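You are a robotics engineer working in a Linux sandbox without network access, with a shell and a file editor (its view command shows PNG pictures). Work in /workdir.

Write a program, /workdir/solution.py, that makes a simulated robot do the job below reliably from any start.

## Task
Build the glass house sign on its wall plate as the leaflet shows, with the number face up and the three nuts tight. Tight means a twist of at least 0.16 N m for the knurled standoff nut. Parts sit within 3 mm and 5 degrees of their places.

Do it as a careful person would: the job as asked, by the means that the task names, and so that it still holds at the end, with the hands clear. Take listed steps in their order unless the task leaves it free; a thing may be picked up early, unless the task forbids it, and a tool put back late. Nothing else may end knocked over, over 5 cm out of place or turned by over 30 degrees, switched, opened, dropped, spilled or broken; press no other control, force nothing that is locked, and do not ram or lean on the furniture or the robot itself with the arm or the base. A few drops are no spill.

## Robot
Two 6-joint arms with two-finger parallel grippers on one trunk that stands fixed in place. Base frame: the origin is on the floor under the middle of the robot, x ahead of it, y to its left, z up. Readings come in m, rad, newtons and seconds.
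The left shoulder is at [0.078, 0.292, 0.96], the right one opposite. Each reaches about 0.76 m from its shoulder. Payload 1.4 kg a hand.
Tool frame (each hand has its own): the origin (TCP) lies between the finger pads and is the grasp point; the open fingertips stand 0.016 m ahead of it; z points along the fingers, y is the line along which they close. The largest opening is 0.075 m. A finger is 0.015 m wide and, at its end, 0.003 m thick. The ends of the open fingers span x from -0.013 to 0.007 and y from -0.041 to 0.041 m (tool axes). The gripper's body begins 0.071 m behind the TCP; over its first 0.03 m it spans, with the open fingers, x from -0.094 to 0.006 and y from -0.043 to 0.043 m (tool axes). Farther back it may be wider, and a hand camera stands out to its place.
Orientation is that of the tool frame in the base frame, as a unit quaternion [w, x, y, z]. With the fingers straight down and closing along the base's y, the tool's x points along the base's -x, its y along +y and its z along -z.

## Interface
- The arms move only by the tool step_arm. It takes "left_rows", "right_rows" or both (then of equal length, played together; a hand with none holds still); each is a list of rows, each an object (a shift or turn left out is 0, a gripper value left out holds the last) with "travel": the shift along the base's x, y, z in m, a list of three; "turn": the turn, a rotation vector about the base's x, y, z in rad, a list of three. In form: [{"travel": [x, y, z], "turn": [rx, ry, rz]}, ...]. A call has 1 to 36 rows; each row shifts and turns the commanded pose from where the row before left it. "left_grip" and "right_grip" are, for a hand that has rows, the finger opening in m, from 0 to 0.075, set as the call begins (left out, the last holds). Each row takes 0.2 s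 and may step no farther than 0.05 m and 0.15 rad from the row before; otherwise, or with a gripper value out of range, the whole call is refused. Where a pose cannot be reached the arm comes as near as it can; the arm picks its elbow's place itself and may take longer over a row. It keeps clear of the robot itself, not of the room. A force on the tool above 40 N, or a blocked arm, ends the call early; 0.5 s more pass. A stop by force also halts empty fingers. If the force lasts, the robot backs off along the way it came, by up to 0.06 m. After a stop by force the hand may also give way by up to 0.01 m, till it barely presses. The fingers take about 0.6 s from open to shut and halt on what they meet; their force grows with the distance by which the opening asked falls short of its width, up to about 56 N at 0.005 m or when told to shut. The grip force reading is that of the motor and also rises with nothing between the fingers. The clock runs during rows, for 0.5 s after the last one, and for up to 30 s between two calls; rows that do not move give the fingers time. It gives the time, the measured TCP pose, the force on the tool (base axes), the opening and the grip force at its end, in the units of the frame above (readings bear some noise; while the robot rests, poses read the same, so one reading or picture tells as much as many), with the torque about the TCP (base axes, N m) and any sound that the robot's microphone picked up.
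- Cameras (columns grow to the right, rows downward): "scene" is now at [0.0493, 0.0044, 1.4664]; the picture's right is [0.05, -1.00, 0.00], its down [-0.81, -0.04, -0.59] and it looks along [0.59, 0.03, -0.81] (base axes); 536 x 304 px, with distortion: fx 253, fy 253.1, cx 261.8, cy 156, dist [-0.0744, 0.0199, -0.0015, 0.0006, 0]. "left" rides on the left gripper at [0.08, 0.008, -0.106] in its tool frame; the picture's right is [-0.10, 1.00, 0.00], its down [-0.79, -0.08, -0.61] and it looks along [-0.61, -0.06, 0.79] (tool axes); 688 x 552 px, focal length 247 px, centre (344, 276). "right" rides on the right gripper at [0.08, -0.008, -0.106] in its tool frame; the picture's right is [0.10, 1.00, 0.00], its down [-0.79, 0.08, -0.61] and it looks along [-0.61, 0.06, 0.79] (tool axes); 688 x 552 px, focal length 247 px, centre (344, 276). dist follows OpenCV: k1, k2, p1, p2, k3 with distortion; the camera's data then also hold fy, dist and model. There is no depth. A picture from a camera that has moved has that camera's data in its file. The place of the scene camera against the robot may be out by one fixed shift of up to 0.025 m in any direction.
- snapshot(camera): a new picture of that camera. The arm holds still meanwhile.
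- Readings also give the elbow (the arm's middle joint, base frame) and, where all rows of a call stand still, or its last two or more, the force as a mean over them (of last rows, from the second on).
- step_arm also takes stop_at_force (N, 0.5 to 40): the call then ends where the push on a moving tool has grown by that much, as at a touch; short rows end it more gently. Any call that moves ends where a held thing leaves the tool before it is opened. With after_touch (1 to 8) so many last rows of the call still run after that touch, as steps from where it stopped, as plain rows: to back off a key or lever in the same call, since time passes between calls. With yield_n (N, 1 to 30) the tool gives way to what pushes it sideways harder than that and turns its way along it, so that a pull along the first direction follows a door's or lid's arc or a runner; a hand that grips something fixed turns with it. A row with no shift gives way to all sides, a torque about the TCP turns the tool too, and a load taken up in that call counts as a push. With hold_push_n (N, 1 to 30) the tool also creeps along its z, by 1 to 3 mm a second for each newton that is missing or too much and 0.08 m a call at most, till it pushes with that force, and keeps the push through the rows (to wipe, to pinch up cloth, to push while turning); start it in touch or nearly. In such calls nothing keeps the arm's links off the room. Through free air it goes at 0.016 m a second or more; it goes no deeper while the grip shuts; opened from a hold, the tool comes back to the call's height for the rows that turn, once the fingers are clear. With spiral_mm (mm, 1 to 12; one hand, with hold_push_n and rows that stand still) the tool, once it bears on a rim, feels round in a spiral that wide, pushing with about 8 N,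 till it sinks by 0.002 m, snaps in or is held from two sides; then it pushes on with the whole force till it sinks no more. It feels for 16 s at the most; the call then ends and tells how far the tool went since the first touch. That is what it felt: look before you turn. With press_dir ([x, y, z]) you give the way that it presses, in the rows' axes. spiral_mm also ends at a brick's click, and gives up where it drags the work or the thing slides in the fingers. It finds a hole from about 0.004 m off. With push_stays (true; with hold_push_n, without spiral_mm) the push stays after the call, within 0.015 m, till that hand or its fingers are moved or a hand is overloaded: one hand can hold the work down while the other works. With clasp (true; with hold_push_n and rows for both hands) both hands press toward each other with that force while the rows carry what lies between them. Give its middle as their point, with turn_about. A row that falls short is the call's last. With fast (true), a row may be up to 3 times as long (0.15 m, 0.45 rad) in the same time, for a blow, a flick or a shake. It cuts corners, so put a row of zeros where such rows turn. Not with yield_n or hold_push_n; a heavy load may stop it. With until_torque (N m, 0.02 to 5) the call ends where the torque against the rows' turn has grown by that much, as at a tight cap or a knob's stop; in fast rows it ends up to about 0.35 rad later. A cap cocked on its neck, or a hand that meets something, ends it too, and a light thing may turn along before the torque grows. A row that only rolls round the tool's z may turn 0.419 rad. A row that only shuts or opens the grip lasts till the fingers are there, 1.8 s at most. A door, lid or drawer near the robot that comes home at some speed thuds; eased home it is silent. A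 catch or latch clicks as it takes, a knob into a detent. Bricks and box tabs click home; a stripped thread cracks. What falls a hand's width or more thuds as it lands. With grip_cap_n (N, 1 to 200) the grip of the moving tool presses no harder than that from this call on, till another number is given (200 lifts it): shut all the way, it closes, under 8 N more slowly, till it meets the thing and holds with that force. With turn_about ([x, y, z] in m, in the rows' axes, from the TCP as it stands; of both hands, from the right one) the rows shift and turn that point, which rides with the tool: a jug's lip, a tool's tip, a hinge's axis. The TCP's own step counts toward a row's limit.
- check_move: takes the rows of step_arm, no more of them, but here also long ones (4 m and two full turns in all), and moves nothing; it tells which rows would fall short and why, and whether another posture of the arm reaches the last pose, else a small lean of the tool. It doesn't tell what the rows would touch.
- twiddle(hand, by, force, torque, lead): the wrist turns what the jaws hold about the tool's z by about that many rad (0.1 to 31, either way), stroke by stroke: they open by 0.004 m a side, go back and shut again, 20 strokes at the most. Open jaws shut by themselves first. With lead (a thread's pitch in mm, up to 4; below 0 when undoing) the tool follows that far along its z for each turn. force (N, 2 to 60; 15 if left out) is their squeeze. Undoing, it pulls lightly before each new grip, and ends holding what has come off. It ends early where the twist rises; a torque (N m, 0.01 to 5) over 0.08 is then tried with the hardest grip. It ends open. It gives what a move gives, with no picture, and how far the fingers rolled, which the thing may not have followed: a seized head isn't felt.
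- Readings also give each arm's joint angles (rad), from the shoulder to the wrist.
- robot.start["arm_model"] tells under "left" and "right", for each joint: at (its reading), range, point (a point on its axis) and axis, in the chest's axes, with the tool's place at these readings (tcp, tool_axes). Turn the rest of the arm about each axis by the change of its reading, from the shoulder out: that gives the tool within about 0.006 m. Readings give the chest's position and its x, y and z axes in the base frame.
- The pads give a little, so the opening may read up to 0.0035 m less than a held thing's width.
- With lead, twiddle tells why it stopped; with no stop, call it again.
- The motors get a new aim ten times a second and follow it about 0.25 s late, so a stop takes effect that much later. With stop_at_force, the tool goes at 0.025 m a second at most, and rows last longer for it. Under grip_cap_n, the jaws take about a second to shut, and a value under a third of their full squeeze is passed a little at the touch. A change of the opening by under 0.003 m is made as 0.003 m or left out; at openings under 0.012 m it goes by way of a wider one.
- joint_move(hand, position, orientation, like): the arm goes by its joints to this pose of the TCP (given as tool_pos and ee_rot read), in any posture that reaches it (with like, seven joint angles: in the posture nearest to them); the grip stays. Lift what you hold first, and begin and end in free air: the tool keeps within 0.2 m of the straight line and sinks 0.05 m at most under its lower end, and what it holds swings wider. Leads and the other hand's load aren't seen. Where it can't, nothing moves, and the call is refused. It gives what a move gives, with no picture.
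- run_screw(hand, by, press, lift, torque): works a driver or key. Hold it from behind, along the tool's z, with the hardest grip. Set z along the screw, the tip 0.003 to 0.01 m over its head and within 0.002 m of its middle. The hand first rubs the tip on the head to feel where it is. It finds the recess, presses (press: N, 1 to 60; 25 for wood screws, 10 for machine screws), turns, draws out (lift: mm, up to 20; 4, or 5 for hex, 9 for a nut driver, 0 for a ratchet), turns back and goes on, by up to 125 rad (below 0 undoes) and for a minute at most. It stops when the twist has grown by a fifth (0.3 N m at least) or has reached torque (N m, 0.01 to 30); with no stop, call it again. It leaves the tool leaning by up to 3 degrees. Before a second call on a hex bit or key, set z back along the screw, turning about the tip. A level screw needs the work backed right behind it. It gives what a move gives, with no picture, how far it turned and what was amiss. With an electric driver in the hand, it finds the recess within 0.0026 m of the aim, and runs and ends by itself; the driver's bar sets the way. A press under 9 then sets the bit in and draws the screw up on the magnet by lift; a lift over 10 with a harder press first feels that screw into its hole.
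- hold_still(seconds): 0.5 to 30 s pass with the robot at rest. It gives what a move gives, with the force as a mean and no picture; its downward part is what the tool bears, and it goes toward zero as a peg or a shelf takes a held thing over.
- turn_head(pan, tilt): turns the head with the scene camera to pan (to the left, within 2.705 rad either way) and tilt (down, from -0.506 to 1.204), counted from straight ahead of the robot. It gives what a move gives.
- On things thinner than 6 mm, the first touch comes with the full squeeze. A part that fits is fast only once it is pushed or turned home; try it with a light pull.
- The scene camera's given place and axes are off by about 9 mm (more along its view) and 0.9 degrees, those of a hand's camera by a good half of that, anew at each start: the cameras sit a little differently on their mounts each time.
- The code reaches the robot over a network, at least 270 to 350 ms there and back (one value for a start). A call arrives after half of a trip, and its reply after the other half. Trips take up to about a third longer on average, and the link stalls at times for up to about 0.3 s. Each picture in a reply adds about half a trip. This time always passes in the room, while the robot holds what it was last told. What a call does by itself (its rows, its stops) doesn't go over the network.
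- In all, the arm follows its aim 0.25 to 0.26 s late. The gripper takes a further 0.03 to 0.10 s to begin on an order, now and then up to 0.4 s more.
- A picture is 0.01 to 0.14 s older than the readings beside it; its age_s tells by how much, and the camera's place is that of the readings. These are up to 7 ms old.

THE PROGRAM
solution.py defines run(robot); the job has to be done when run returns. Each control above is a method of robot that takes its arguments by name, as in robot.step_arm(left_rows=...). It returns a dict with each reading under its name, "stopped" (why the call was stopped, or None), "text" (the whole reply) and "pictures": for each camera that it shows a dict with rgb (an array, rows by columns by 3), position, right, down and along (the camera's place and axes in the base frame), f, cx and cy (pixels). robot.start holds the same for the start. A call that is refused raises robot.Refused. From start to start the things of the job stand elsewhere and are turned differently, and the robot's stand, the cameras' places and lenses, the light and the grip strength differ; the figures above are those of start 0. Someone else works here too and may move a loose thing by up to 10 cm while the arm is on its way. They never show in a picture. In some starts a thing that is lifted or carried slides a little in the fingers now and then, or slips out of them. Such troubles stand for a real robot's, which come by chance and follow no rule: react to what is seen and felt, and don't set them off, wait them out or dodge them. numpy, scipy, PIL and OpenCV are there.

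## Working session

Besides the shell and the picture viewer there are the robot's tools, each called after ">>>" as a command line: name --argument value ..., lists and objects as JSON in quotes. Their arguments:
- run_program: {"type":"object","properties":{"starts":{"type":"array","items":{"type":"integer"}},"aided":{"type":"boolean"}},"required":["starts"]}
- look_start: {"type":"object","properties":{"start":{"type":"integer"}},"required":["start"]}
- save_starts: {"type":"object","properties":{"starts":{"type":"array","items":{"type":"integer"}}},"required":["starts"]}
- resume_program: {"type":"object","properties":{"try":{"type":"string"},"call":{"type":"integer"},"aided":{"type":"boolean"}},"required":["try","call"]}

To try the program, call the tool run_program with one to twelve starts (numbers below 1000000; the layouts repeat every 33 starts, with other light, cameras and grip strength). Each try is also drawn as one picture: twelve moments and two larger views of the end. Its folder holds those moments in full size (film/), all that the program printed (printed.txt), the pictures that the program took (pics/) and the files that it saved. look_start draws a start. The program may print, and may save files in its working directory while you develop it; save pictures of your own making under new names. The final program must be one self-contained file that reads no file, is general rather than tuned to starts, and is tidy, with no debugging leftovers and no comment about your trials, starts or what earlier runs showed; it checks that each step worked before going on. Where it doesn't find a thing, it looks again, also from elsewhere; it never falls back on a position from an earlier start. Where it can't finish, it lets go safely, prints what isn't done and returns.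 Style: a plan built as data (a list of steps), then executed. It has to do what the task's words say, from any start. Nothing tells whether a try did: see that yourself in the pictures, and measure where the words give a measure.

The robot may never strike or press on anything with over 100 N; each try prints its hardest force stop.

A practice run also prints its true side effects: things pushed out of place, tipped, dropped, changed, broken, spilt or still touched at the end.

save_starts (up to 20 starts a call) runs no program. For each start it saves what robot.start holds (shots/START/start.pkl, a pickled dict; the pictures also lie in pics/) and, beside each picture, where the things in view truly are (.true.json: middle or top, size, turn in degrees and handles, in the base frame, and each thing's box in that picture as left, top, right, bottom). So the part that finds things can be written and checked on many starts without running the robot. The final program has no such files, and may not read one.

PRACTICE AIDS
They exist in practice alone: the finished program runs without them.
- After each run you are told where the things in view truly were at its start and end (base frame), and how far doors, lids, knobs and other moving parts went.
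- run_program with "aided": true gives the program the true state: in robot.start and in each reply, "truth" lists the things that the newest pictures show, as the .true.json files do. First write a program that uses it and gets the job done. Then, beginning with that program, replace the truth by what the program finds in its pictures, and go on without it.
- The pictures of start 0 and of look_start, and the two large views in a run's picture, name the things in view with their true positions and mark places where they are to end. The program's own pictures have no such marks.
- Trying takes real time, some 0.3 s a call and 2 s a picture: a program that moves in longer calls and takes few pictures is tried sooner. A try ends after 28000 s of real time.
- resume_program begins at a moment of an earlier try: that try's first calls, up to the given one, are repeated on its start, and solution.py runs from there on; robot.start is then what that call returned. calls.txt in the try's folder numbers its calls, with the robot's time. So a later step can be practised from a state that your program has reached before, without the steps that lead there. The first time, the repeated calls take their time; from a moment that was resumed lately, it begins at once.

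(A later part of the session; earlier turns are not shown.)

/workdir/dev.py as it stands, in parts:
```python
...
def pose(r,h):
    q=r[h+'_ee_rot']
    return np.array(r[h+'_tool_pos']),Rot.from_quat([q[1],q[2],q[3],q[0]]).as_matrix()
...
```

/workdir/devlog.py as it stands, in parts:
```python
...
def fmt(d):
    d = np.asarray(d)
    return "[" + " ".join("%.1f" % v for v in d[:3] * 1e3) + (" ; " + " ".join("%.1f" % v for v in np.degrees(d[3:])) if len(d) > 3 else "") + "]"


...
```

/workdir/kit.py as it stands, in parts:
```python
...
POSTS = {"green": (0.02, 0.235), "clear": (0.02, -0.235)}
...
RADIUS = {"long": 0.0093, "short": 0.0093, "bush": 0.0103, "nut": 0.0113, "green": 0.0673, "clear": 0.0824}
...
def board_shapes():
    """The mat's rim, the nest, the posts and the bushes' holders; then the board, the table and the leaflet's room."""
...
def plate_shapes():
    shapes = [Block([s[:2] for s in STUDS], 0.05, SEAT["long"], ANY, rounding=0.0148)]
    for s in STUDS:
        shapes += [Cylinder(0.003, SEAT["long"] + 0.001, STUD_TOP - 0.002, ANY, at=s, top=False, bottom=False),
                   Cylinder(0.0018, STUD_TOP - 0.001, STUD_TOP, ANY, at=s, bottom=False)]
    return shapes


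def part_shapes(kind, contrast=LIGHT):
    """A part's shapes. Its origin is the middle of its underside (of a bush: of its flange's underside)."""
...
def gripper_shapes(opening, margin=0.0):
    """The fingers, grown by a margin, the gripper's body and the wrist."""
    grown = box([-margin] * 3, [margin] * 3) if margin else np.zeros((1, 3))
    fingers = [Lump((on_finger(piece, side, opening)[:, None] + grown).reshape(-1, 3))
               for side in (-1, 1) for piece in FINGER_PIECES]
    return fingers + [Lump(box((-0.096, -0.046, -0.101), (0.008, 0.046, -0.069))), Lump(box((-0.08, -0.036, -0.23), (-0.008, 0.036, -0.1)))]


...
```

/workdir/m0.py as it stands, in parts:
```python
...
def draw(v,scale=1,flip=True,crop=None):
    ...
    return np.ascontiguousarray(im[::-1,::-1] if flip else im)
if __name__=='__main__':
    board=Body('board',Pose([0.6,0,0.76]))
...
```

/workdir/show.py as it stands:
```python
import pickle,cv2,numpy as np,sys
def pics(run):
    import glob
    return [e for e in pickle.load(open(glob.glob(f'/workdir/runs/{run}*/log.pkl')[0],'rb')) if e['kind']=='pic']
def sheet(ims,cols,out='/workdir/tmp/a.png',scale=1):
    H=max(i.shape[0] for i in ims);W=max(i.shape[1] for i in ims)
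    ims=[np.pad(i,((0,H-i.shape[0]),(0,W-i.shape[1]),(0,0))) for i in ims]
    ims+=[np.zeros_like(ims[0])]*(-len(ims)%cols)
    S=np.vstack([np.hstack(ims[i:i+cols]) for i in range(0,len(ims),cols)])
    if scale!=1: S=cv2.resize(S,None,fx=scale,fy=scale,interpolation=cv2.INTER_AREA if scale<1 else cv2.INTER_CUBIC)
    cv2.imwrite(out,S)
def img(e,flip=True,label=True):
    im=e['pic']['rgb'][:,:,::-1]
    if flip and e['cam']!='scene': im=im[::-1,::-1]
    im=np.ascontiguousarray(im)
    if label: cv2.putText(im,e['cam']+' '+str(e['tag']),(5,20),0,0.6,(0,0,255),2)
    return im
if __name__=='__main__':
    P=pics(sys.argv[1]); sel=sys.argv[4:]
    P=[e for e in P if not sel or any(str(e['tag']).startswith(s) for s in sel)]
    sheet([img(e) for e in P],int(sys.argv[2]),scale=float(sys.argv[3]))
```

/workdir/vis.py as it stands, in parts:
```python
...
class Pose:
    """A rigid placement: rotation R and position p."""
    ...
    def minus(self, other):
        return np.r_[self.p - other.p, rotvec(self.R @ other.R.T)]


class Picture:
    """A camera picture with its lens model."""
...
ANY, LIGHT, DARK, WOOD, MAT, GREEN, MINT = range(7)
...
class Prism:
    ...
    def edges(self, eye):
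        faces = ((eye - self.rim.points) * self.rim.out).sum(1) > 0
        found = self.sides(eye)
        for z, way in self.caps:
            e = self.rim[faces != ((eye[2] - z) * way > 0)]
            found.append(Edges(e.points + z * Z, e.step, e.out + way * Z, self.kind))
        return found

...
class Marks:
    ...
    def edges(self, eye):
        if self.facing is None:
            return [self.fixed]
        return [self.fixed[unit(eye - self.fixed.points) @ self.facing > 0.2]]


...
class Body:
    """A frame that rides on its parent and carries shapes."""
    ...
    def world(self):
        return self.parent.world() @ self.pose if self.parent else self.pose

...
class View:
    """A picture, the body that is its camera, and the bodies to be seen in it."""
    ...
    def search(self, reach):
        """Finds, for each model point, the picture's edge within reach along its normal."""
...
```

```bash
cd /workdir && awk '/=== 05/,/=== 07/' runs/011_start0/dev.txt | grep -v '!!' | cut -c1-220
```

```text
=== 05: calls 107 sim 152.6 real 485 cpu 9 move 370 pic 108/53
plan green left -50 -40 -90 0.26
look#29 disc hover | left [-1.3 2.9 -3.4 ; -0.1 0.0 0.3] 0.75 | green [0.2 -0.1 -0.0 ; 0.2 0.1 0.6] 0.88
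  settle left [1.5 -0.1 2.5]
look#30 disc near | left [-0.4 -2.2 0.1 ; -0.3 0.1 -0.3] 0.76 | green [0.0 -0.0 -0.0 ; -0.0 0.0 -0.0] 0.97
  settle left [1.5 -0.3 0.3] [-0.3 -0.8 0.5]
look#31 disc at | left [-0.4 0.8 -0.7 ; -0.0 -0.1 -0.0] 0.84 | green [0.2 -0.3 -0.3 ; -0.2 -0.1 -0.0] 0.98
  grasp miss [-0.8 0.3 0.3 ; 0.3 -0.2 -0.1] true [0.62, 0.235, 0.822] foot 0.82 yaw -90.0 tilt 0
  opening 0.0046 55.9
look#32 disc shut | left [0.1 -0.1 -0.1 ; 0.0 -0.1 -0.1] 0.84 | green [0.0 -0.1 0.1 ; 0.0 -0.0 0.1] 0.98
   true [0.62, 0.235, 0.823] foot 0.82 yaw -90.0 tilt 0
  watch right 85 0.22 0 45
look#33 disc over | left [-2.0 -1.6 -2.9 ; 0.6 -0.4 -0.3] 0.68 | right [-0.1 -0.0 -1.1 ; -0.0 -0.1 -0.2] 0.56 | green [-0.4 0.4 0.2 ; 0.1 0.1 0.6] 0.83/0.29 | plate [-0.6 -0.4 0.2 ; 0.0 -0.1 0.5] 0.48/0.46
  over [-4.0 1.6 123.0 ; 2.3 2.1 -1.0] true [0.603, 0.0, 0.886] foot 0.877 yaw -87.0 tilt 4 F [-1.5 -0.4 -0.8] plate [1.7 -0.8 0.3 ; 0.4 0.2 1.4]
  settle left [0.3 0.5 -2.6] [-0.3 0.6 -1.2] [0.4 -0.4 -1.0] [-0.2 -1.2 0.5]
look#34 disc align | left [0.6 2.0 -0.2 ; 0.1 -0.1 0.2] 0.70 | right [-0.3 -0.0 -0.1 ; 0.0 -0.0 -0.0] 0.56 | green [-0.4 0.1 0.2 ; -0.1 0.1 -0.1] 0.87/0.31 | plate [-0.1 0.0 -0.1 ; -0.1 0.2 0.3] 0.53/0.49
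  align [0.5 0.6 130.0 ; 0.3 -0.0 -0.4] true [0.607, -0.001, 0.894] foot 0.889 yaw -86.0 tilt 1 F [-2.5  1.3 -0.3] plate [1.6 -0.7 0.2 ; 0.4 0.4 1.6]
look#35 disc down | left [-0.1 -1.1 0.6 ; -0.0 -0.1 -0.2] 0.69 | right [-0.1 0.0 -0.1 ; 0.0 -0.0 0.0] 0.56 | green [-0.4 -0.2 0.2 ; 0.3 0.1 -0.7] 0.61/0.37 | plate [-0.4 -0.3 0.4 ; -0.2 0.1 0.3] 0.56/0.52
  down [2.9 0.0 126.9 ; -1.1 -1.9 -0.4] true [0.609, -0.002, 0.891] foot 0.887 yaw -86.0 tilt 1 F [-0.1  0.3  2.4] plate [1.2 -1.1 0.6 ; 0.2 0.5 2.0]
look#36 disc down | left [0.1 -0.3 -0.2 ; -0.2 -0.0 -0.1] 0.80 | right [-0.1 -0.0 0.0 ; 0.0 -0.0 -0.0] 0.58 | green [-1.4 0.1 1.0 ; -0.6 0.1 0.4] 0.91/0.45 | plate [-0.7 -0.1 1.0 ; -0.3 0.1 0.8] 0.78/0.62
  down [7.3 -1.1 129.6 ; -2.0 -6.5 -0.8] true [0.611, -0.001, 0.895] foot 0.884 yaw -86.0 tilt 6 F [-0.1  0.1  5.3] plate [0.5 -1.1 1.6 ; -0.1 0.6 2.7]
look#37 disc down | left [1.0 -0.2 0.2 ; -0.1 0.0 0.0] 0.82 | right [-0.3 0.1 -0.4 ; 0.0 0.0 0.0] 0.65 | green [-1.1 -0.1 0.9 ; -0.1 0.1 -0.1] 0.97/0.75 | plate [-0.8 0.1 0.6 ; -0.5 0.2 0.4] 0.81/0.65
  down [9.0 -0.6 130.1 ; -3.0 -6.7 -0.4] true [0.611, 0.001, 0.896] foot 0.883 yaw -84.0 tilt 6 F [0.9 1.2 3.7] plate [-0.3 -1.0 2.2 ; -0.7 0.8 3.2]
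look#38 disc done | left [-0.7 0.4 -0.8 ; 0.1 0.1 0.2] 0.57 | right [-0.1 0.1 0.3 ; -0.0 -0.1 0.0] 0.49 | green [-0.1 0.5 -0.4 ; -0.2 0.3 -0.0] 0.05/0.05 | plate [-0.5 -0.1 -0.3 ; 0.2 0.2 0.1] 0.68/0.50
  done [9.2 -0.2 82.6 ; -0.2 0.3 -0.2] true [0.616, 0.014, 0.887] foot 0.862 yaw -76.0 tilt 14 F [ 2.1 -0.7 -1.5] plate [-0.8 -1.1 2.0 ; -0.4 1.1 3.3]
=== 06: calls 138 sim 202.4 real 762 cpu 12 move 585 pic 166/69
plan short 0 left 50 -31 -27 0.094
look#39 hover | left [-0.6 -1.3 -1.5 ; 0.2 0.3 -0.2] 0.70 | short [-0.0 0.0 -0.0 ; -0.0 0.0 0.0] 1.00
  settle left [1.3 -3.8 3.7] [-0.2 -2.8 2.2] [-1.2 -1.7 -1.0]
look#40 grasp | left [0.7 0.9 -1.1 ; 0.2 0.2 -0.1] 0.59
  settle left [0.1 -0.5 -0.0]
look#41 grasp | left [0.9 -0.6 0.2 ; -0.1 -0.4 -0.0] 0.60
  grasp miss [1.1 -1.1 0.2] true [0.47, 0.05, 0.768] foot 0.76 yaw 0.0 tilt 0 [0.4709 0.0504 0.76  ]
  opening 0.0178 11.2
  watch right 85 0.25 0 65
look#42 over | left [0.3 1.9 0.1 ; -0.0 -0.0 0.1] 0.64 | right [0.3 0.2 -1.0 ; 0.1 0.1 0.2] 0.49 | short [-0.9 0.0 0.8 ; 0.0 0.3 -0.0] 0.84/1.00 | plate [-0.0 0.2 0.3 ; -0.2 0.9 0.1] 0.63/0.55
  over [-3.5 -0.6 142.1] [ 0.3 -0.1] true [0.649, 0.002, 0.911] foot 0.903 yaw 5.0 tilt 0 F [ 1.3 -0.7  0.7] plate [-0.8 -0.9 2.2 ; -0.6 2.0 3.4]
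  settle left [1.8 -3.8 5.4] [1.1 -1.6 3.9] [1.5 -3.0 2.1] [0.4 -2.8 2.2]
look#43 align | left [-0.3 -1.6 0.8 ; -0.2 -0.0 -0.5] 0.51 | right [-0.0 -0.1 0.1 ; 0.0 -0.0 -0.0] 0.54 | short [-0.1 -0.1 0.3 ; -0.0 0.2 0.0] 0.80/1.00 | plate [-0.4 0.1 0.4 ; 0.2 0.1 0.1] 0.07/0.61
  align [0.3 -4.8 130.6] [-0.2  0.6] true [0.652, -0.003, 0.9] foot 0.892 yaw 5.0 tilt 1 F [ 2.  -0.1  1.3] plate [-1.2 -0.8 2.7 ; -0.4 2.1 3.5]
  settle left [0.2 -3.6 2.5] [-2.0 -1.8 3.8] [-0.3 -1.3 4.0] [2.3 -2.8 2.1]
look#44 align | left [-0.1 -0.9 0.8 ; -0.2 0.0 -0.3] 0.52 | right [0.1 -0.0 -0.1 ; -0.0 -0.0 -0.0] 0.56 | short [-0.2 -0.1 0.2 ; 0.0 0.2 -0.0] 0.90/1.00 | plate [-0.5 0.2 0.6 ; 0.3 0.1 0.4] 0.08/0.73
  align [2.6 -4.2 130.6] [-0.7  0.4] true [0.653, -0.003, 0.9] foot 0.892 yaw 5.0 tilt 1 F [-7.5  2.9  1.2] plate [-1.7 -0.6 3.3 ; -0.1 2.2 3.9]
  settle left [1.5 -3.3 2.2] [-1.6 3.3 1.2] [-0.9 2.4 1.1] [-0.2 1.4 1.5]
look#45 align | left [1.6 2.7 0.1 ; 0.5 -0.3 0.9] 0.41 | right [0.1 0.0 0.3 ; 0.0 -0.0 0.0] 0.57 | short [0.1 -0.0 -0.2 ; -0.0 0.1 0.0] 0.93/0.83 | plate [-0.0 0.4 -0.4 ; -0.2 0.4 -0.1] 0.18/0.77
  align [0.7 3.9 130.5] [-0.4 -0.8] true [0.654, 0.009, 0.899] foot 0.891 yaw 7.0 tilt 1 F [ 2.  -0.5  4.3] plate [-1.8 -0.3 2.9 ; -0.3 2.6 3.7]
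  settle left [0.8 -0.2 3.0] [1.0 0.3 3.0] [1.9 0.3 3.4] [0.3 -5.1 3.5]
look#46 align | left [-0.5 -0.6 -0.2 ; -0.1 0.1 -0.3] 0.55 | right [-0.2 0.0 0.1 ; -0.0 -0.0 -0.0] 0.57 | short [-0.0 0.0 0.0 ; -0.0 -0.1 0.0] 1.00/1.00 | plate [-0.2 0.2 -0.0 ; 0.0 0.1 -0.2] 0.61/0.77
  align [-0.6 -6.0 131.5] [-0.6  1. ] true [0.652, -0.002, 0.901] foot 0.892 yaw 7.0 tilt 3 F [ 8.6 -3.5  5.7] plate [-1.9 -0.1 2.8 ; -0.3 2.7 3.5]
  settle left [-2.1 -3.8 1.9] [-0.6 -4.5 2.6] [-1.2 -3.8 1.9] [-3.7 -1.4 1.0]
look#47 align | left [0.7 1.0 1.1 ; -0.1 -0.1 0.1] 0.57 | right [-0.1 -0.1 -0.0 ; -0.0 0.0 -0.0] 0.57 | short [-0.0 0.0 -0.0 ; -0.0 -0.1 0.0] 0.93/0.94 | plate [-0.1 0.2 -0.0 ; 0.1 0.1 -0.2] 0.58/0.75
  align [-3.5 -0.1 130.1] [0.5 0.1] true [0.649, 0.003, 0.899] foot 0.891 yaw 8.0 tilt 3 F [-2.1  1.6  5.4] plate [-2.0 0.1 2.8 ; -0.2 2.9 3.3]
look#48 on | left [-0.4 -1.0 0.9 ; -0.2 0.0 -0.2] 0.38 | right [-0.0 -0.1 -0.1 ; -0.0 0.0 -0.0] 0.58 | short [0.2 -0.0 0.0 ; 0.0 0.3 -0.0] 0.90/0.94 | plate [-0.1 0.1 0.1 ; 0.1 0.1 -0.1] 0.28/0.77
  on [7.2 -6.7 129.0] [-2.1  1.1] true [0.66, -0.003, 0.898] foot 0.888 yaw 8.0 tilt 6 F [-0.8  0.4  6.4] plate [-2.1 0.2 2.9 ; -0.2 2.9 3.2]
look#49 low | left [0.8 0.3 1.9 ; -0.2 -0.3 0.2] 0.57 | right [0.0 -0.1 0.1 ; -0.0 0.0 -0.0] 0.56 | short [0.1 0.0 -0.1 ; -0.0 0.0 0.0] 0.17/0.28 | plate [-0.1 -0.0 0.3 ; 0.2 0.1 -0.1] 0.76/0.78
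  low [16.7 -10.4 125.1] [-5.7  2.5] true [0.668, -0.006, 0.895] foot 0.885 yaw 10.0 tilt 5 F [-3.   1.   5.2] plate [-2.2 0.2 3.2 ; 0.0 3.0 3.1]
look#50 done | left [-0.8 0.3 -3.1 ; 0.2 0.3 -0.1] 0.56 | right [0.0 -0.0 0.0 ; -0.0 0.0 -0.0] 0.56 | short [0.0 0.1 -0.3 ; -0.0 0.0 0.0] 0.19/0.08 | plate [0.0 0.4 -0.1 ; 0.1 -0.0 0.1] 0.56/0.76
  done [0.0 0.1 87.7] [3. 0.] true [0.8, -0.018, 0.749] foot 0.736 yaw 175.0 tilt 90 F [-1.5  0.8  1.3] plate [-2.2 0.6 3.1 ; 0.1 3.0 3.2]
=== 07: calls 190 sim 279.8 real 1348 cpu 15 move 1087 pic 247/90
```

```bash
cd /workdir && cat > replay.py <<'EOF'
from arm import *
from show import sheet
import pickle,glob,sys
from m0 import draw
def load(run,n): return pickle.load(open(f'/workdir/runs/{run}/log/{int(n):03d}.pkl','rb'))
def build(state):
    S,ops=state; B=[]
    for name,p,R,par in S:
        sh=board_shapes() if name=='board' else plate_shapes() if name=='plate' else part_shapes(name,ANY if par is not None and par>0 and name not in POSTS else LIGHT) if name in RADIUS else gripper_shapes(round(ops[name=='right'],3),0.0012) if name!='camera' else []
        B.append(Body(name,Pose(p,R),None,sh))
    for b,s in zip(B,S): b.parent=None if s[3] is None else B[s[3]]
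    return B
def views(e,which='state'):
    B=build(e[which]); V=[]
    for cam,p in e['pics']:
        v=View(Picture(p),B[-2+(cam=='right')],B[:-2]); v.search(2); v.tag=f"{cam[0]} {e['tag']}"; V.append(v)
    return B,V
def label(im,t):
    im=np.ascontiguousarray(im); cv2.putText(im,t,(3,14),0,0.5,(0,0,255),1); return im
if __name__=='__main__':
    # run cols scale half centre(hand letter, p plate or f full) overlay looks
    run,cols,scale,half,who,over=sys.argv[1:7]; ims=[]
    for n in sys.argv[7:]:
        only=n[-1] if n[-1] in 'lr' else None; n=n.rstrip('lr')
        B,V=views(load(run,n))
        for v in V:
            if only and v.tag[0]!=only: continue
            if over=='0': v.edges=v.edges[:1]; v.owner=v.owner[:1]; v.weight=v.weight[:1]; v.found=v.found[:1]; v.normal=v.normal[:1]
            c=None if who=='f' else ((B[1].world()([0,0,0.1]) if who=='p' else B[-4+(who=='r')].world()([0.006,0,0.016])-0.012*Z),int(half))
            ims.append(label(draw(v,int(scale),crop=c),n+' '+v.tag))
    sheet(ims,int(cols))
EOF
export OMP_NUM_THREADS=1; python replay.py 011_start0 2 1 0 f 1 34 && cp tmp/a.png tmp/b.png && python replay.py 011_start0 2 2 170 p 1 34
```

```text
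(no output)
```

View /workdir/tmp/b.png

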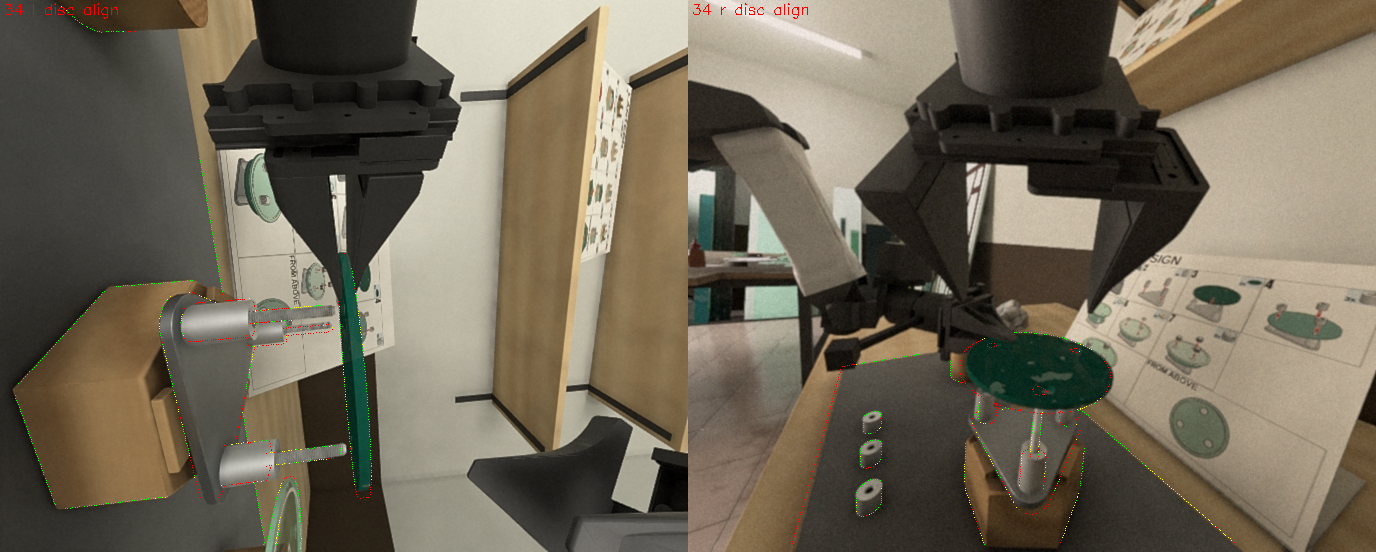

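View /workdir/tmp/a.png

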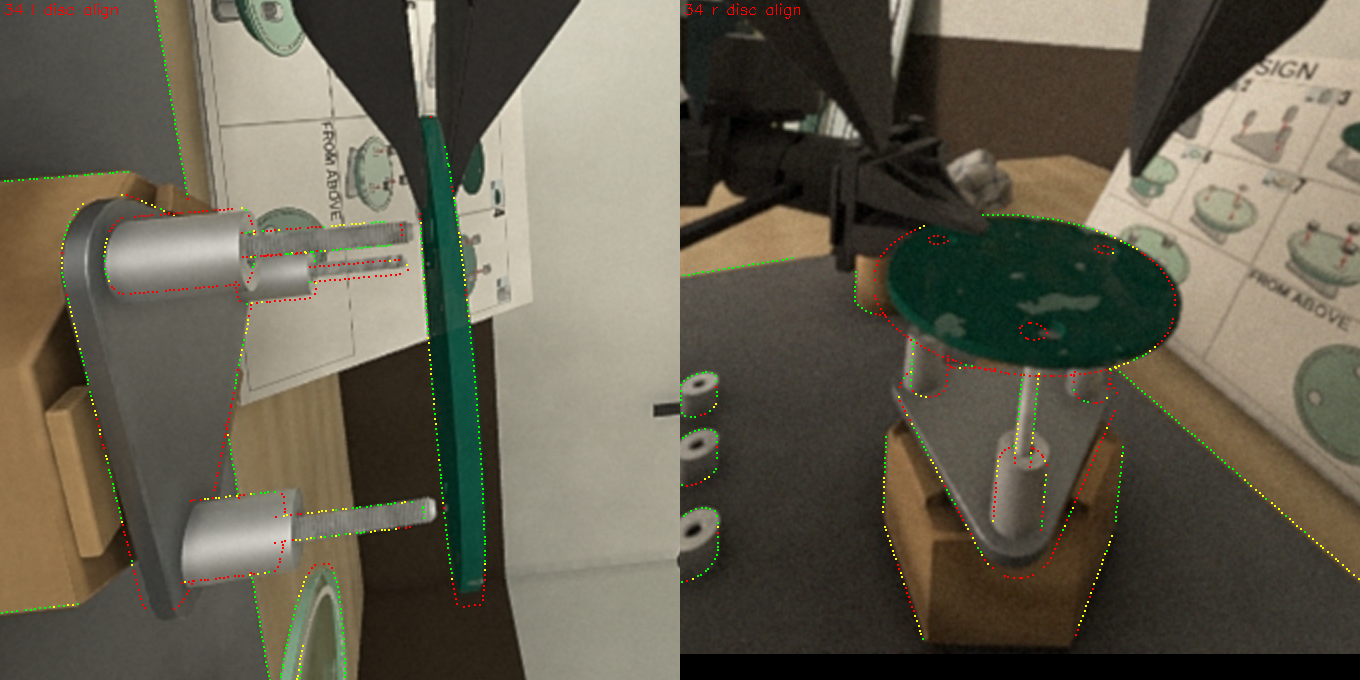

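```bash
cd /workdir && export OMP_NUM_THREADS=1; cat > q1.py <<'EOF'
from replay import *
from devlog import fmt
run=sys.argv[1]
for n in range(int(sys.argv[2]),int(sys.argv[3])):
    e=load(run,n); B=build(e['state'])
    T={t['name']:t for t in e['truth']}
    s=''
    for k,b in (('steel wall plate',B[1]),('green drilled disc',B[-6]),('clear number disc',B[-5])):
        t=T.get(k)
        if t and (k[0]=='s' or b.parent is not B[0]): s+=f" | {k[:5]} {np.round((np.array(t['centre'])-B[0].pose.p)*1e3).astype(int)} y{t['yaw']} t{t['tilt']} est {fmt((B[0].pose.inv()@b.world()).minus(Pose()))}"
    print(n,e['tag'],s)
EOF
python q1.py 011_start0 1 38 | awk 'NR%2==0 || NR>30'; python - <<'EOF'
import pickle
e=pickle.load(open('/workdir/runs/011_start0/log/034.pkl','rb'))
for t in e['truth']:
    if 'plate' in t['name'] or 'green' in t['name'] or 'board' in t['name']: print(t)
print({k:v for k,v in e['pics'][0][1].items() if k!='rgb'})
EOF
```

```text
2 hover  | steel [12  0 87] y-90.0 t0 est [0.9 0.4 0.1 ; 0.0 0.0 -0.1]
4 over  | steel [12  0 87] y-90.0 t0 est [1.2 0.3 0.4 ; -0.1 0.1 -0.0]
6 align  | steel [13  0 87] y-90.0 t0 est [1.1 0.4 0.4 ; -0.1 0.1 0.0]
8 low  | steel [13  0 87] y-90.0 t0 est [0.9 -0.1 0.5 ; -0.0 -0.1 0.0]
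10 hover  | steel [13  0 87] y-90.0 t0 est [1.2 0.1 0.5 ; -0.0 0.0 -0.1]
12 grasp  | steel [13  0 87] y-90.0 t0 est [1.2 0.1 0.5 ; -0.0 0.0 -0.1]
14 over  | steel [13  0 87] y-90.0 t0 est [0.9 0.2 0.5 ; -0.1 -0.2 -0.0]
16 align  | steel [13  0 87] y-90.0 t0 est [0.6 0.3 0.5 ; -0.1 -0.2 -0.0]
18 on  | steel [13  0 87] y-90.0 t0 est [0.6 0.2 0.5 ; -0.1 -0.1 0.0]
20 done  | steel [13  0 87] y-90.0 t0 est [0.6 0.0 0.4 ; -0.1 -0.3 0.0]
22 grasp  | steel [13  0 87] y-90.0 t0 est [0.6 0.0 0.4 ; -0.1 -0.3 0.0]
24 over  | steel [13  0 87] y-90.0 t0 est [0.9 0.2 0.3 ; 0.1 -0.1 0.1]
26 on  | steel [13  0 87] y-90.0 t0 est [1.1 0.3 0.3 ; -0.0 -0.2 0.0]
28 done  | steel [13  1 89] y-86.0 t3 est [2.3 -0.3 0.1 ; 0.4 0.3 0.9]
30 disc near  | steel [13  1 89] y-86.0 t3 est [2.3 -0.3 0.1 ; 0.4 0.3 0.9]
31 disc at  | steel [13  1 89] y-86.0 t3 est [2.3 -0.3 0.1 ; 0.4 0.3 0.9]
32 disc shut  | steel [13  1 89] y-86.0 t3 est [2.3 -0.3 0.1 ; 0.4 0.3 0.9] | green [ 20 235  63] y-90.0 t0 est [20.6 234.1 59.5 ; 0.0 -0.0 0.7]
33 disc over  | steel [13  1 89] y-86.0 t3 est [1.7 -0.8 0.3 ; 0.4 0.2 1.4] | green [  3   0 126] y-87.0 t4 est [-1.9 -0.2 123.3 ; 2.8 2.3 0.4]
34 disc align  | steel [13  1 89] y-86.0 t3 est [1.6 -0.7 0.2 ; 0.4 0.4 1.6] | green [  7  -1 134] y-86.0 t1 est [2.9 -0.9 130.3 ; 0.7 0.4 1.2]
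35 disc down  | steel [13  1 89] y-86.0 t3 est [1.2 -1.1 0.6 ; 0.2 0.5 2.0] | green [  9  -2 131] y-86.0 t1 est [5.2 -1.3 127.4 ; -0.9 -1.4 1.5]
36 disc down  | steel [13  1 89] y-86.0 t3 est [0.5 -1.1 1.6 ; -0.1 0.6 2.7] | green [ 11  -1 135] y-86.0 t6 est [9.2 -1.6 131.1 ; -1.9 -5.9 1.9]
37 disc down  | steel [13  1 89] y-86.0 t3 est [-0.3 -1.0 2.2 ; -0.7 0.8 3.2] | green [ 11   1 136] y-84.0 t6 est [10.6 0.4 132.2 ; -3.4 -5.9 2.8]
{'name': 'green drilled disc', 'centre': [0.607, -0.001, 0.894], 'size': [0.135, 0.135, 0.005], 'yaw': -86.0, 'tilt': 1, 'foot_top_z': [0.889, 0.898]}
{'name': 'steel wall plate', 'centre': [0.613, 0.001, 0.849], 'size': [0.116, 0.105, 0.073], 'yaw': -86.0, 'tilt': 3, 'foot_top_z': [0.809, 0.888]}
{'name': 'sign work board', 'centre': [0.58, 0.0, 0.78], 'size': [0.7, 0.32, 0.08], 'yaw': -90.0, 'tilt': 0, 'foot_top_z': [0.74, 0.82]}
{'position': array([0.4685, 0.0891, 0.8865]), 'right': array([ 0.0453,  0.0834, -0.9954]), 'down': array([0.2127, 0.9728, 0.0912]), 'along': array([ 0.976 , -0.2159,  0.0263]), 'f': 246.7, 'cx': 344.0, 'cy': 276.0, 'age_s': 0.019}
```

```bash
cd /workdir && export OMP_NUM_THREADS=1; python q1.py 011_start0 25 29; awk '/=== 04/,/=== 05/' runs/011_start0/dev.txt | grep -v '!!' | cut -c1-200; python replay.py 011_start0 3 2 110 p 0 26r 27r 28r 26l 27l 28l
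```

```text
25 align  | steel [13  0 87] y-90.0 t0 est [1.3 0.7 0.7 ; -0.5 0.4 -0.1]
26 on  | steel [13  0 87] y-90.0 t0 est [1.1 0.3 0.3 ; -0.0 -0.2 0.0]
27 low  | steel [14 -4 91] y-88.0 t7 est [1.3 0.1 0.3 ; 0.4 -0.0 0.2]
28 done  | steel [13  1 89] y-86.0 t3 est [2.3 -0.3 0.1 ; 0.4 0.3 0.9]
=== 04: calls 81 sim 113.0 real 313 cpu 7 move 234 pic 73/40
plan long 2 left 45 1 -34 0.063
look#21 hover | left [-0.1 -0.1 0.3 ; -0.2 0.0 -0.4] 0.89 | long [1.5 -0.4 0.1 ; -0.0 -0.0 -0.0] 0.98
  settle left [0.4 -0.5 1.0]
look#22 grasp | left [0.1 -0.8 -0.4 ; -0.1 -0.1 -0.2] 0.82
  settle left [0.5 -0.4 0.1]
look#23 grasp | left [-0.2 0.1 -0.1 ; 0.0 -0.0 0.0] 0.81
  grasp miss [0.3 -0.3 0.0] true [0.47, 0.31, 0.774] foot 0.76 yaw 0.0 tilt 0 [0.4716 0.3104 0.7601]
  opening 0.0178 14.6
  watch right 85 0.25 0 55
look#24 over | left [-0.4 -2.0 0.8 ; 0.1 -0.3 0.0] 0.85 | right [0.7 -1.1 2.0 ; 0.1 0.1 -0.0] 0.75 | long [-0.5 0.1 0.5 ; 0.0 0.2 -0.0] 0.84/1.00 | plate [0.4 0.2 -0.1 ; 0.1 0.2 0.1] 0.75/0.71
  over [-1.8 -0.4 133.7] [ 0.4 -0.4] true [0.573, -0.044, 0.908] foot 0.894 yaw -36.0 tilt 1 F [1.7 0.3 0.2] plate [0.9 0.2 0.3 ; 0.1 -0.1 0.1]
  settle left [-0.9 -2.1 -2.6] [-1.8 -1.2 -4.6] [-1.5 -1.7 -1.5] [-1.6 -0.9 -2.2]
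look#25 align | left [2.2 2.6 -0.7 ; -0.1 -0.0 0.4] 0.68 | right [0.1 0.1 -0.0 ; 0.0 0.0 0.0] 0.73 | long [0.0 0.1 -0.1 ; 0.0 0.0 -0.0] 0.81/1.00 | plate [0.4 0.4 0.4 ; -0.6 0.5 -0.2] 0.28/0.63
  align [-0.7 0.2 124.1] [ 0.1 -0.1] true [0.575, -0.041, 0.9] foot 0.886 yaw -35.0 tilt 0 F [ 2.4 -1.7  0.3] plate [1.3 0.7 0.7 ; -0.5 0.4 -0.1]
look#26 on | left [0.0 0.2 0.6 ; 0.1 0.0 -0.1] 0.84 | right [-0.1 0.0 -0.1 ; 0.0 0.0 0.0] 0.74 | long [-0.0 0.0 0.1 ; 0.0 -0.0 -0.0] 0.95/1.00 | plate [-0.3 -0.4 -0.4 ; 0.5 -0.5 0.1] 0.78/0.69
  on [1.9 0.1 122.7] [-0.1  0.2] true [0.576, -0.043, 0.897] foot 0.883 yaw -36.0 tilt 0 F [ 0.2 -0.1  1. ] plate [1.1 0.3 0.3 ; -0.0 -0.2 0.0]
look#27 low | left [-0.5 -1.4 1.9 ; -0.1 -0.1 -0.2] 0.61 | right [-0.1 0.1 0.2 ; 0.0 -0.0 0.0] 0.66 | long [-0.0 0.1 0.0 ; 0.0 -0.1 -0.0] 0.26/0.23 | plate [0.2 -0.2 0.0 ; 0.4 0.1 0.1] 0.31/0.30
  low [16.7 -14.1 114.8] [-5.5  4.2] true [0.585, -0.055, 0.892] foot 0.875 yaw -34.0 tilt 29 F [-1.5  1.5  7.6] plate [1.3 0.1 0.3 ; 0.4 -0.0 0.2]
look#28 done | left [-0.7 -1.1 -1.2 ; 0.1 -0.0 -0.0] 0.71 | right [-0.1 -0.0 -0.0 ; 0.0 0.0 0.0] 0.66 | long [-0.1 -0.2 -2.2 ; -0.0 0.0 0.0] 0.82/0.52 | plate [1.0 -0.4 -0.2 ; 0.0 0.3 0.7] 0.51/0.36
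  done [-0.1 -0.2 52.8] [ 0.3 -0.4] true [0.578, -0.045, 0.834] foot 0.819 yaw -138.0 tilt 3 F [ 0.1  0.6 -1.1] plate [2.3 -0.3 0.1 ; 0.4 0.3 0.9]
=== 05: calls 107 sim 152.6 real 485 cpu 9 move 370 pic 108/53
```

View /workdir/tmp/a.png

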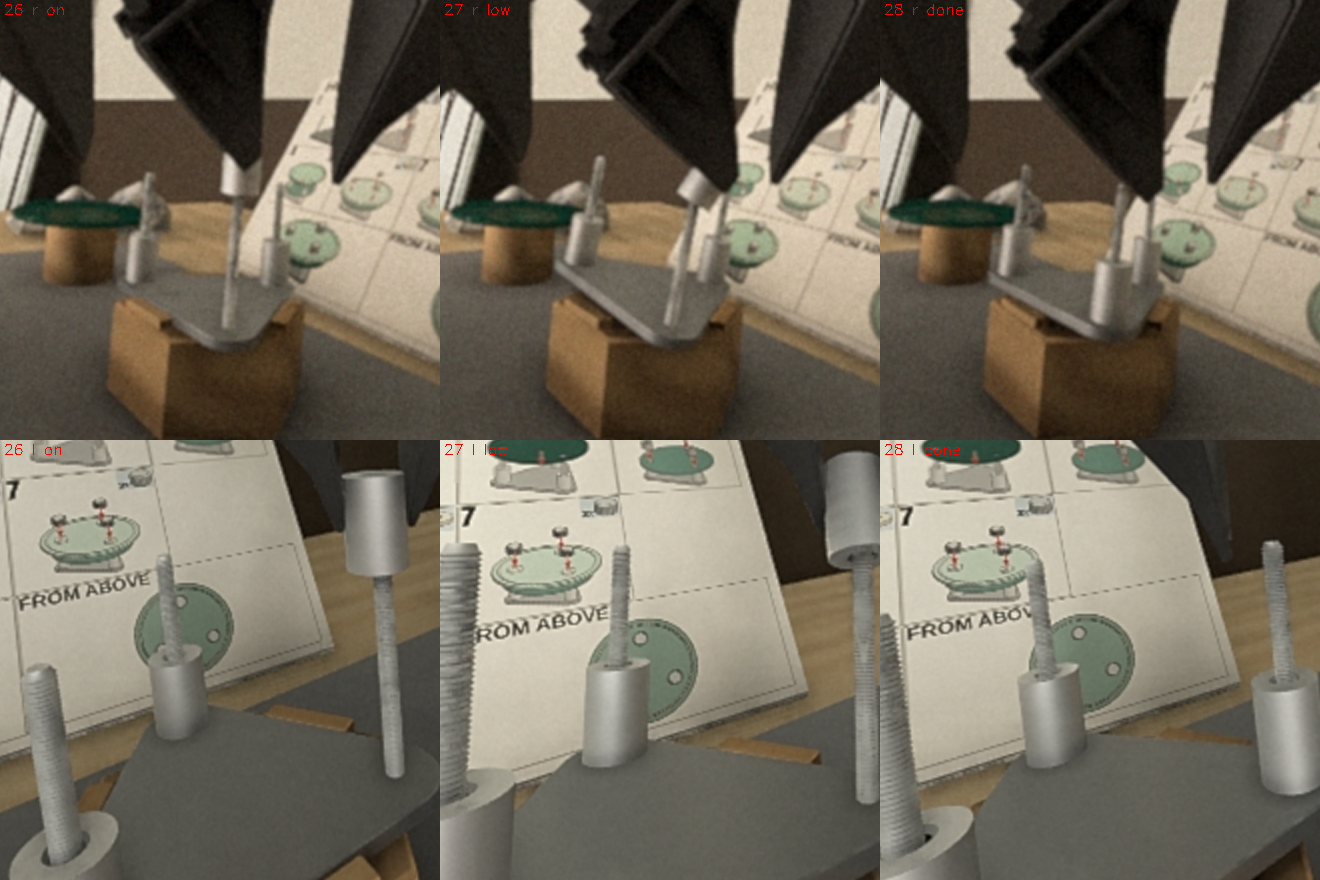

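```bash
cd /workdir && awk '/=== 02/,/=== 10/' runs/011_start1/dev.txt | grep -v '!!' | grep -v '^look' | grep -v 'watch\|opening' | sed 's/ plate \[.*//; s/ true.*F / F/' | cut -c1-130
```

```text
=== 02: calls 13 sim 14.8 real 31 cpu 2 move 17 pic 13/8
plan long 0 left 45 -17 -31 0.063
  settle left [-1.3 1.0 -0.7] [-1.2 -0.4 0.3] [-0.6 -0.6 -1.4]
  grasp miss [-0.2 -0.5 1.0] true [0.37, 0.206, 0.774] foot 0.76 yaw 0.0 tilt 0 [0.3711 0.206  0.7601]
  over [-6.3 1.8 139.5] [ 1.3 -0.9] F[-1.1  0.7  0. ]
  settle left [-0.6 -2.7 3.2] [0.1 -3.2 1.2] [-1.1 -1.4 -3.3] [-1.7 -2.2 0.0]
  align [-0.8 0.3 128.7] [ 0.3 -0.1] F[-0.5 -0.3  0.4]
  on [-0.6 -0.0 115.7] [ 0.4 -0. ] F[-1.5  1.8 -0.3]
  low [-0.1 0.1 64.1] [-0.   0.1] F[ 0.2 -0.6  0.4]
  done [0.0 0.2 55.1] [ 0.1 -0. ] F[ 0.   0.8 -1.3]
=== 03: calls 39 sim 55.8 real 173 cpu 4 move 125 pic 45/20
plan long 1 left 45 -8 -32 0.063
  settle left [0.1 -1.0 0.5] [0.9 -1.8 0.3] [-0.7 -0.6 -1.1]
  settle left [1.4 -1.0 -0.0] [-0.5 -1.0 1.6] [0.3 -0.6 -0.5]
  grasp miss [0.3 -1.0 -0.7] true [0.37, 0.258, 0.774] foot 0.76 yaw 0.0 tilt 0 [0.3712 0.2579 0.7601]
  over [-1.2 1.7 133.8] [ 0.8 -0.7] F[-2.3  1.8 -0.3]
  settle left [-0.3 -1.1 2.7] [-1.3 -1.3 1.0] [-0.2 -1.5 0.1] [-1.8 -0.4 -2.3]
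  align [-1.4 0.4 125.8] [ 0.2 -0.2] F[-0.8  0.7 -0.5]
  settle left [-0.2 -1.2 -0.2] [-2.5 -0.1 -1.8] [0.6 -1.2 2.1] [-0.3 0.1 1.2]
  align [-0.0 0.2 129.1] [ 0.1 -0.2] F[-0.6  0.5  0.6]
  on [1.7 -1.7 121.4] [0.4 0.1] F[-0.8 -0.7  2.3]
  low [1.4 -1.0 64.1] [ 0.4 -0.1] F[-0.4  0.   0.4]
  done [-0.2 -0.1 55.5] [-0.2 -0.2] F[ 0.1  1.4 -2.3]
=== 04: calls 75 sim 112.8 real 353 cpu 6 move 260 pic 88/35
plan long 2 left 45 2 -40 0.063
  settle left [-3.3 -0.5 -0.7] [-1.1 -0.6 0.6] [0.1 0.6 1.9]
  settle left [-0.1 -1.5 -1.4] [-0.0 -1.1 0.1] [-0.4 -0.8 -0.1]
  grasp miss [-0.3 -0.5 -0.1] true [0.37, 0.31, 0.774] foot 0.76 yaw 0.0 tilt 0 [0.3716 0.3101 0.7601]
  over [-4.2 -1.1 133.8] [ 0.7 -0.5] F[ 0.1  0.4 -0.7]
  settle left [-0.4 -2.5 2.1] [-2.2 -0.6 -3.5] [-1.3 -1.4 3.1] [-0.3 -1.9 0.4]
  align [0.7 -0.7 127.9] [-0.1  0.3] F[0.  0.1 1. ]
  on [0.1 0.5 114.8] [-0.1  0.3] F[ 0.  -0.5 -0.2]
  low [-0.1 0.2 63.2] [0.3 0.1] F[ 0.8 -0.5  0.8]
  done [-0.3 -0.1 55.3] [-0.2  0.1] F[-2.2  2.2 -2. ]
=== 05: calls 105 sim 161.7 real 536 cpu 8 move 406 pic 124/48
plan green left -45 -100 -90 0.01
  settle left [-2.2 -2.1 0.7] [1.1 -1.0 1.5]
  settle left [-1.2 -0.4 1.0] [0.2 -0.2 -0.5]
  grasp miss [0.5 -1.0 0.1 ; -0.3 -0.3 -0.2] true [0.52, 0.235, 0.822] foot 0.82 yaw -90.0 tilt 0
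   true [0.52, 0.235, 0.823] foot 0.82 yaw -90.0 tilt 0
  over [-3.2 0.4 131.7 ; 1.8 2.2 0.2] F[-1.7 -0.1 -0.1]
  settle left [-1.3 -1.1 -3.5] [-0.5 -1.0 0.9] [-1.2 -0.7 -1.9] [-0.4 -0.9 -0.7]
  align [0.5 0.6 129.8 ; -0.0 0.0 0.4] F[-1.3  1.4  0.4]
  down [1.7 0.6 112.9 ; 0.1 -0.1 0.6] F[-1.4  0.4 -0.9]
  down [0.3 -0.8 88.1 ; 0.2 0.8 -0.8] F[-0.8  1.   0.3]
  down [0.4 -0.1 83.7 ; 0.2 0.9 -0.4] F[-1.  -0.3  0.7]
  done [2.3 0.7 83.8 ; -0.1 0.3 -0.1] F[-0.8  0.2 -0.1]
=== 06: calls 137 sim 214.8 real 745 cpu 14 move 557 pic 177/64
plan short 0 left 45 -39 -31 0.094
  settle left [-1.8 -2.8 -0.5] [-1.1 -1.0 0.4] [-1.5 -0.5 -1.4]
  grasp miss [-0.9 1.2 0.4] true [0.37, 0.05, 0.768] foot 0.76 yaw 0.0 tilt 0 [0.3708 0.0501 0.7601]
  over [1.6 2.2 138.8] [ 0.5 -0.4] F[-0.4  0.2  0.4]
  settle left [1.5 -0.3 -0.1] [-0.1 0.0 -2.7] [-1.8 0.5 -4.2] [-0.6 0.4 5.1]
  align [-1.1 -0.5 133.3] [-0.3 -0.1] F[-2.   2.9 -0.8]
  settle left [-0.1 -2.5 3.1] [-0.5 -0.8 0.1] [-0.7 -1.9 -1.7] [-2.3 -0.7 -3.9]
  align [-1.9 0.5 124.0] [ 0.4 -0.3] F[-1.3  2.  -1.3]
  settle left [1.2 -1.3 4.9] [0.3 -1.7 1.4] [-1.7 0.5 -3.7] [-1.1 -0.3 -0.5]
  align [-1.6 -1.2 127.6] [ 0.1 -0.1] F[-2.5  1.7  0.4]
  settle left [-1.4 -0.2 0.6] [0.3 -2.1 1.4] [-1.3 -1.7 -0.9] [-0.5 -1.7 1.5]
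  align [0.3 -0.3 129.4] [-0.   0.1] F[ 2.2 -1.   1.7]
  on [0.0 -0.6 115.5] [0.2 0. ] F[-0.2 -0.3  0.4]
  low [-0.4 -0.3 93.6] [0.1 0. ] F[-6.9  4.9  0.3]
  done [0.3 -0.4 88.8] [-0.3 -0.2] F[-0.8  0.4 -1.3]
=== 07: calls 181 sim 283.0 real 936 cpu 17 move 708 pic 213/82
plan short 1 left 45 -32 -32 0.094
  settle left [-2.0 -1.7 -1.7] [-0.9 -1.1 -0.0] [-1.2 -1.6 1.0]
  settle left [-0.7 -2.4 -1.0] [-1.5 -0.4 -0.6] [0.4 -1.0 0.9]
  grasp miss [0.8 -0.6 1.0] true [0.37, 0.102, 0.768] foot 0.76 yaw 0.0 tilt 0 [0.371  0.1022 0.7601]
  over [-0.7 1.6 136.0] [ 0.7 -0.4] F[-0.5  0.8  1. ]
  settle left [-0.7 1.5 0.1] [1.5 -0.4 1.0] [-1.2 1.1 -0.1] [0.9 -0.5 1.0]
  align [0.3 -1.1 129.0] [-0.1  0.1] F[-0.1  0.6 -0.4]
  settle left [-1.0 -0.4 -2.0] [0.6 -0.7 2.3] [0.1 0.4 0.7]
  align [0.5 1.0 128.8] [-0.1 -0.3] F[-0.1  0.4  0.5]
  settle left [0.3 -1.2 0.4] [-2.2 0.6 -2.3] [-0.9 -1.2 1.2] [-0.7 -1.4 -0.4]
  align [-0.5 -0.9 127.9] [-0.1  0.1] F[-0.2  1.   0. ]
  settle left [-0.4 -0.6 0.8] [-1.2 -1.1 -0.6] [-0.2 -1.3 -0.3] [-0.5 -1.5 -0.3]
  align [-0.9 -2.0 127.5] [0.1 0.2] F[-1.   0.2  0.4]
  settle left [-2.4 -0.6 -1.2] [-0.2 -1.5 1.3] [-0.3 -1.5 1.0] [-0.9 -0.2 -0.7]
  align [-0.9 -0.7 127.2] [-0.2  0. ] F[ 0.6 -0.2  0.5]
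  on [-0.0 -0.8 116.5] [-0.6  0.2] F[-0.8  0.1  0.5]
  low [-0.2 -0.4 95.3] [ 0.1 -0.2] F[ 0.3 -0.3  0.5]
  done [-0.2 -0.2 88.5] [-0.1 -0.2] F[ 0.  -0.2 -0.7]
=== 08: calls 234 sim 362.9 real 1203 cpu 21 move 919 pic 265/103
plan short 2 left 45 -25 -40 0.094
  settle left [-1.8 -1.1 -0.9] [-1.1 -1.1 1.5] [-0.2 -1.4 1.7]
  settle left [-0.6 -0.4 -1.7] [-0.6 -0.2 -0.8]
  settle left [-1.1 -1.1 -0.3] [0.6 -1.4 -0.1] [0.2 -0.1 0.7]
  grasp miss [-0.2 0.3 0.7] true [0.37, 0.154, 0.768] foot 0.76 yaw 0.0 tilt 0 [0.3711 0.154  0.7601]
  over [-3.1 0.6 136.6] [-0.2  0.1] F[ 0.3 -0.1  0.7]
  settle left [-0.6 -2.4 -1.9] [-0.8 -2.1 -0.4] [-1.4 -1.2 -0.8] [-2.3 -1.4 -1.4]
  align [-0.6 0.7 126.7] [ 0.3 -0.1] F[-5.3  5.6 -0.3]
  on [0.5 -1.3 121.9] [ 0.3 -0.3] F[-0.7  0.4  3.1]
  low [6.1 -5.0 116.7] [-2.2  1.7] F[-0.3  1.9  5.4]
  done [-0.0 0.1 90.0] [-0.1 -0.3] F[ 0.2  0.  -1.9]
=== 09: calls 267 sim 414.7 real 1391 cpu 23 move 1062 pic 307/117
plan clear right 60 60 90 0.12
  settle right [0.6 3.7 2.5] [1.3 3.1 -0.3]
  settle right [0.5 -1.3 1.2] [-1.7 -0.1 -0.5] [-0.6 -0.1 1.0]
  grasp miss [-0.6 1.5 1.7 ; 0.0 0.1 0.2] true [0.52, -0.235, 0.822] foot 0.82 yaw -90.0 tilt 0
   true [0.52, -0.235, 0.823] foot 0.819 yaw -90.0 tilt 1
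  over [-2.2 -3.8 136.3 ; -1.3 0.6 -0.5] F[-1.4  0.8  0.4]
  settle right [0.9 -0.5 5.8] [0.7 -0.4 5.7] [0.2 -0.1 5.4] [0.3 0.5 4.2]
  align [0.4 -0.6 136.3 ; 0.6 -0.1 0.1] F[-5.1 -1.3  5.4]
  down [-1.7 0.3 137.4 ; 1.4 -2.5 1.7] F[-3.8 -1.9  8.8]
  down [-2.9 0.7 137.6 ; 2.2 -3.0 1.9] F[-2.9 -2.4  9.9]
  down [-5.3 1.3 136.5 ; 2.7 -2.9 2.3] F[-4.  -2.  10.2]
  done [-1.6 -0.1 105.3 ; -0.8 -0.4 1.4] F[-1.7  0.2  2.8]
=== 10: calls 300 sim 469.1 real 1815 cpu 27 move 1390 pic 400/133
```

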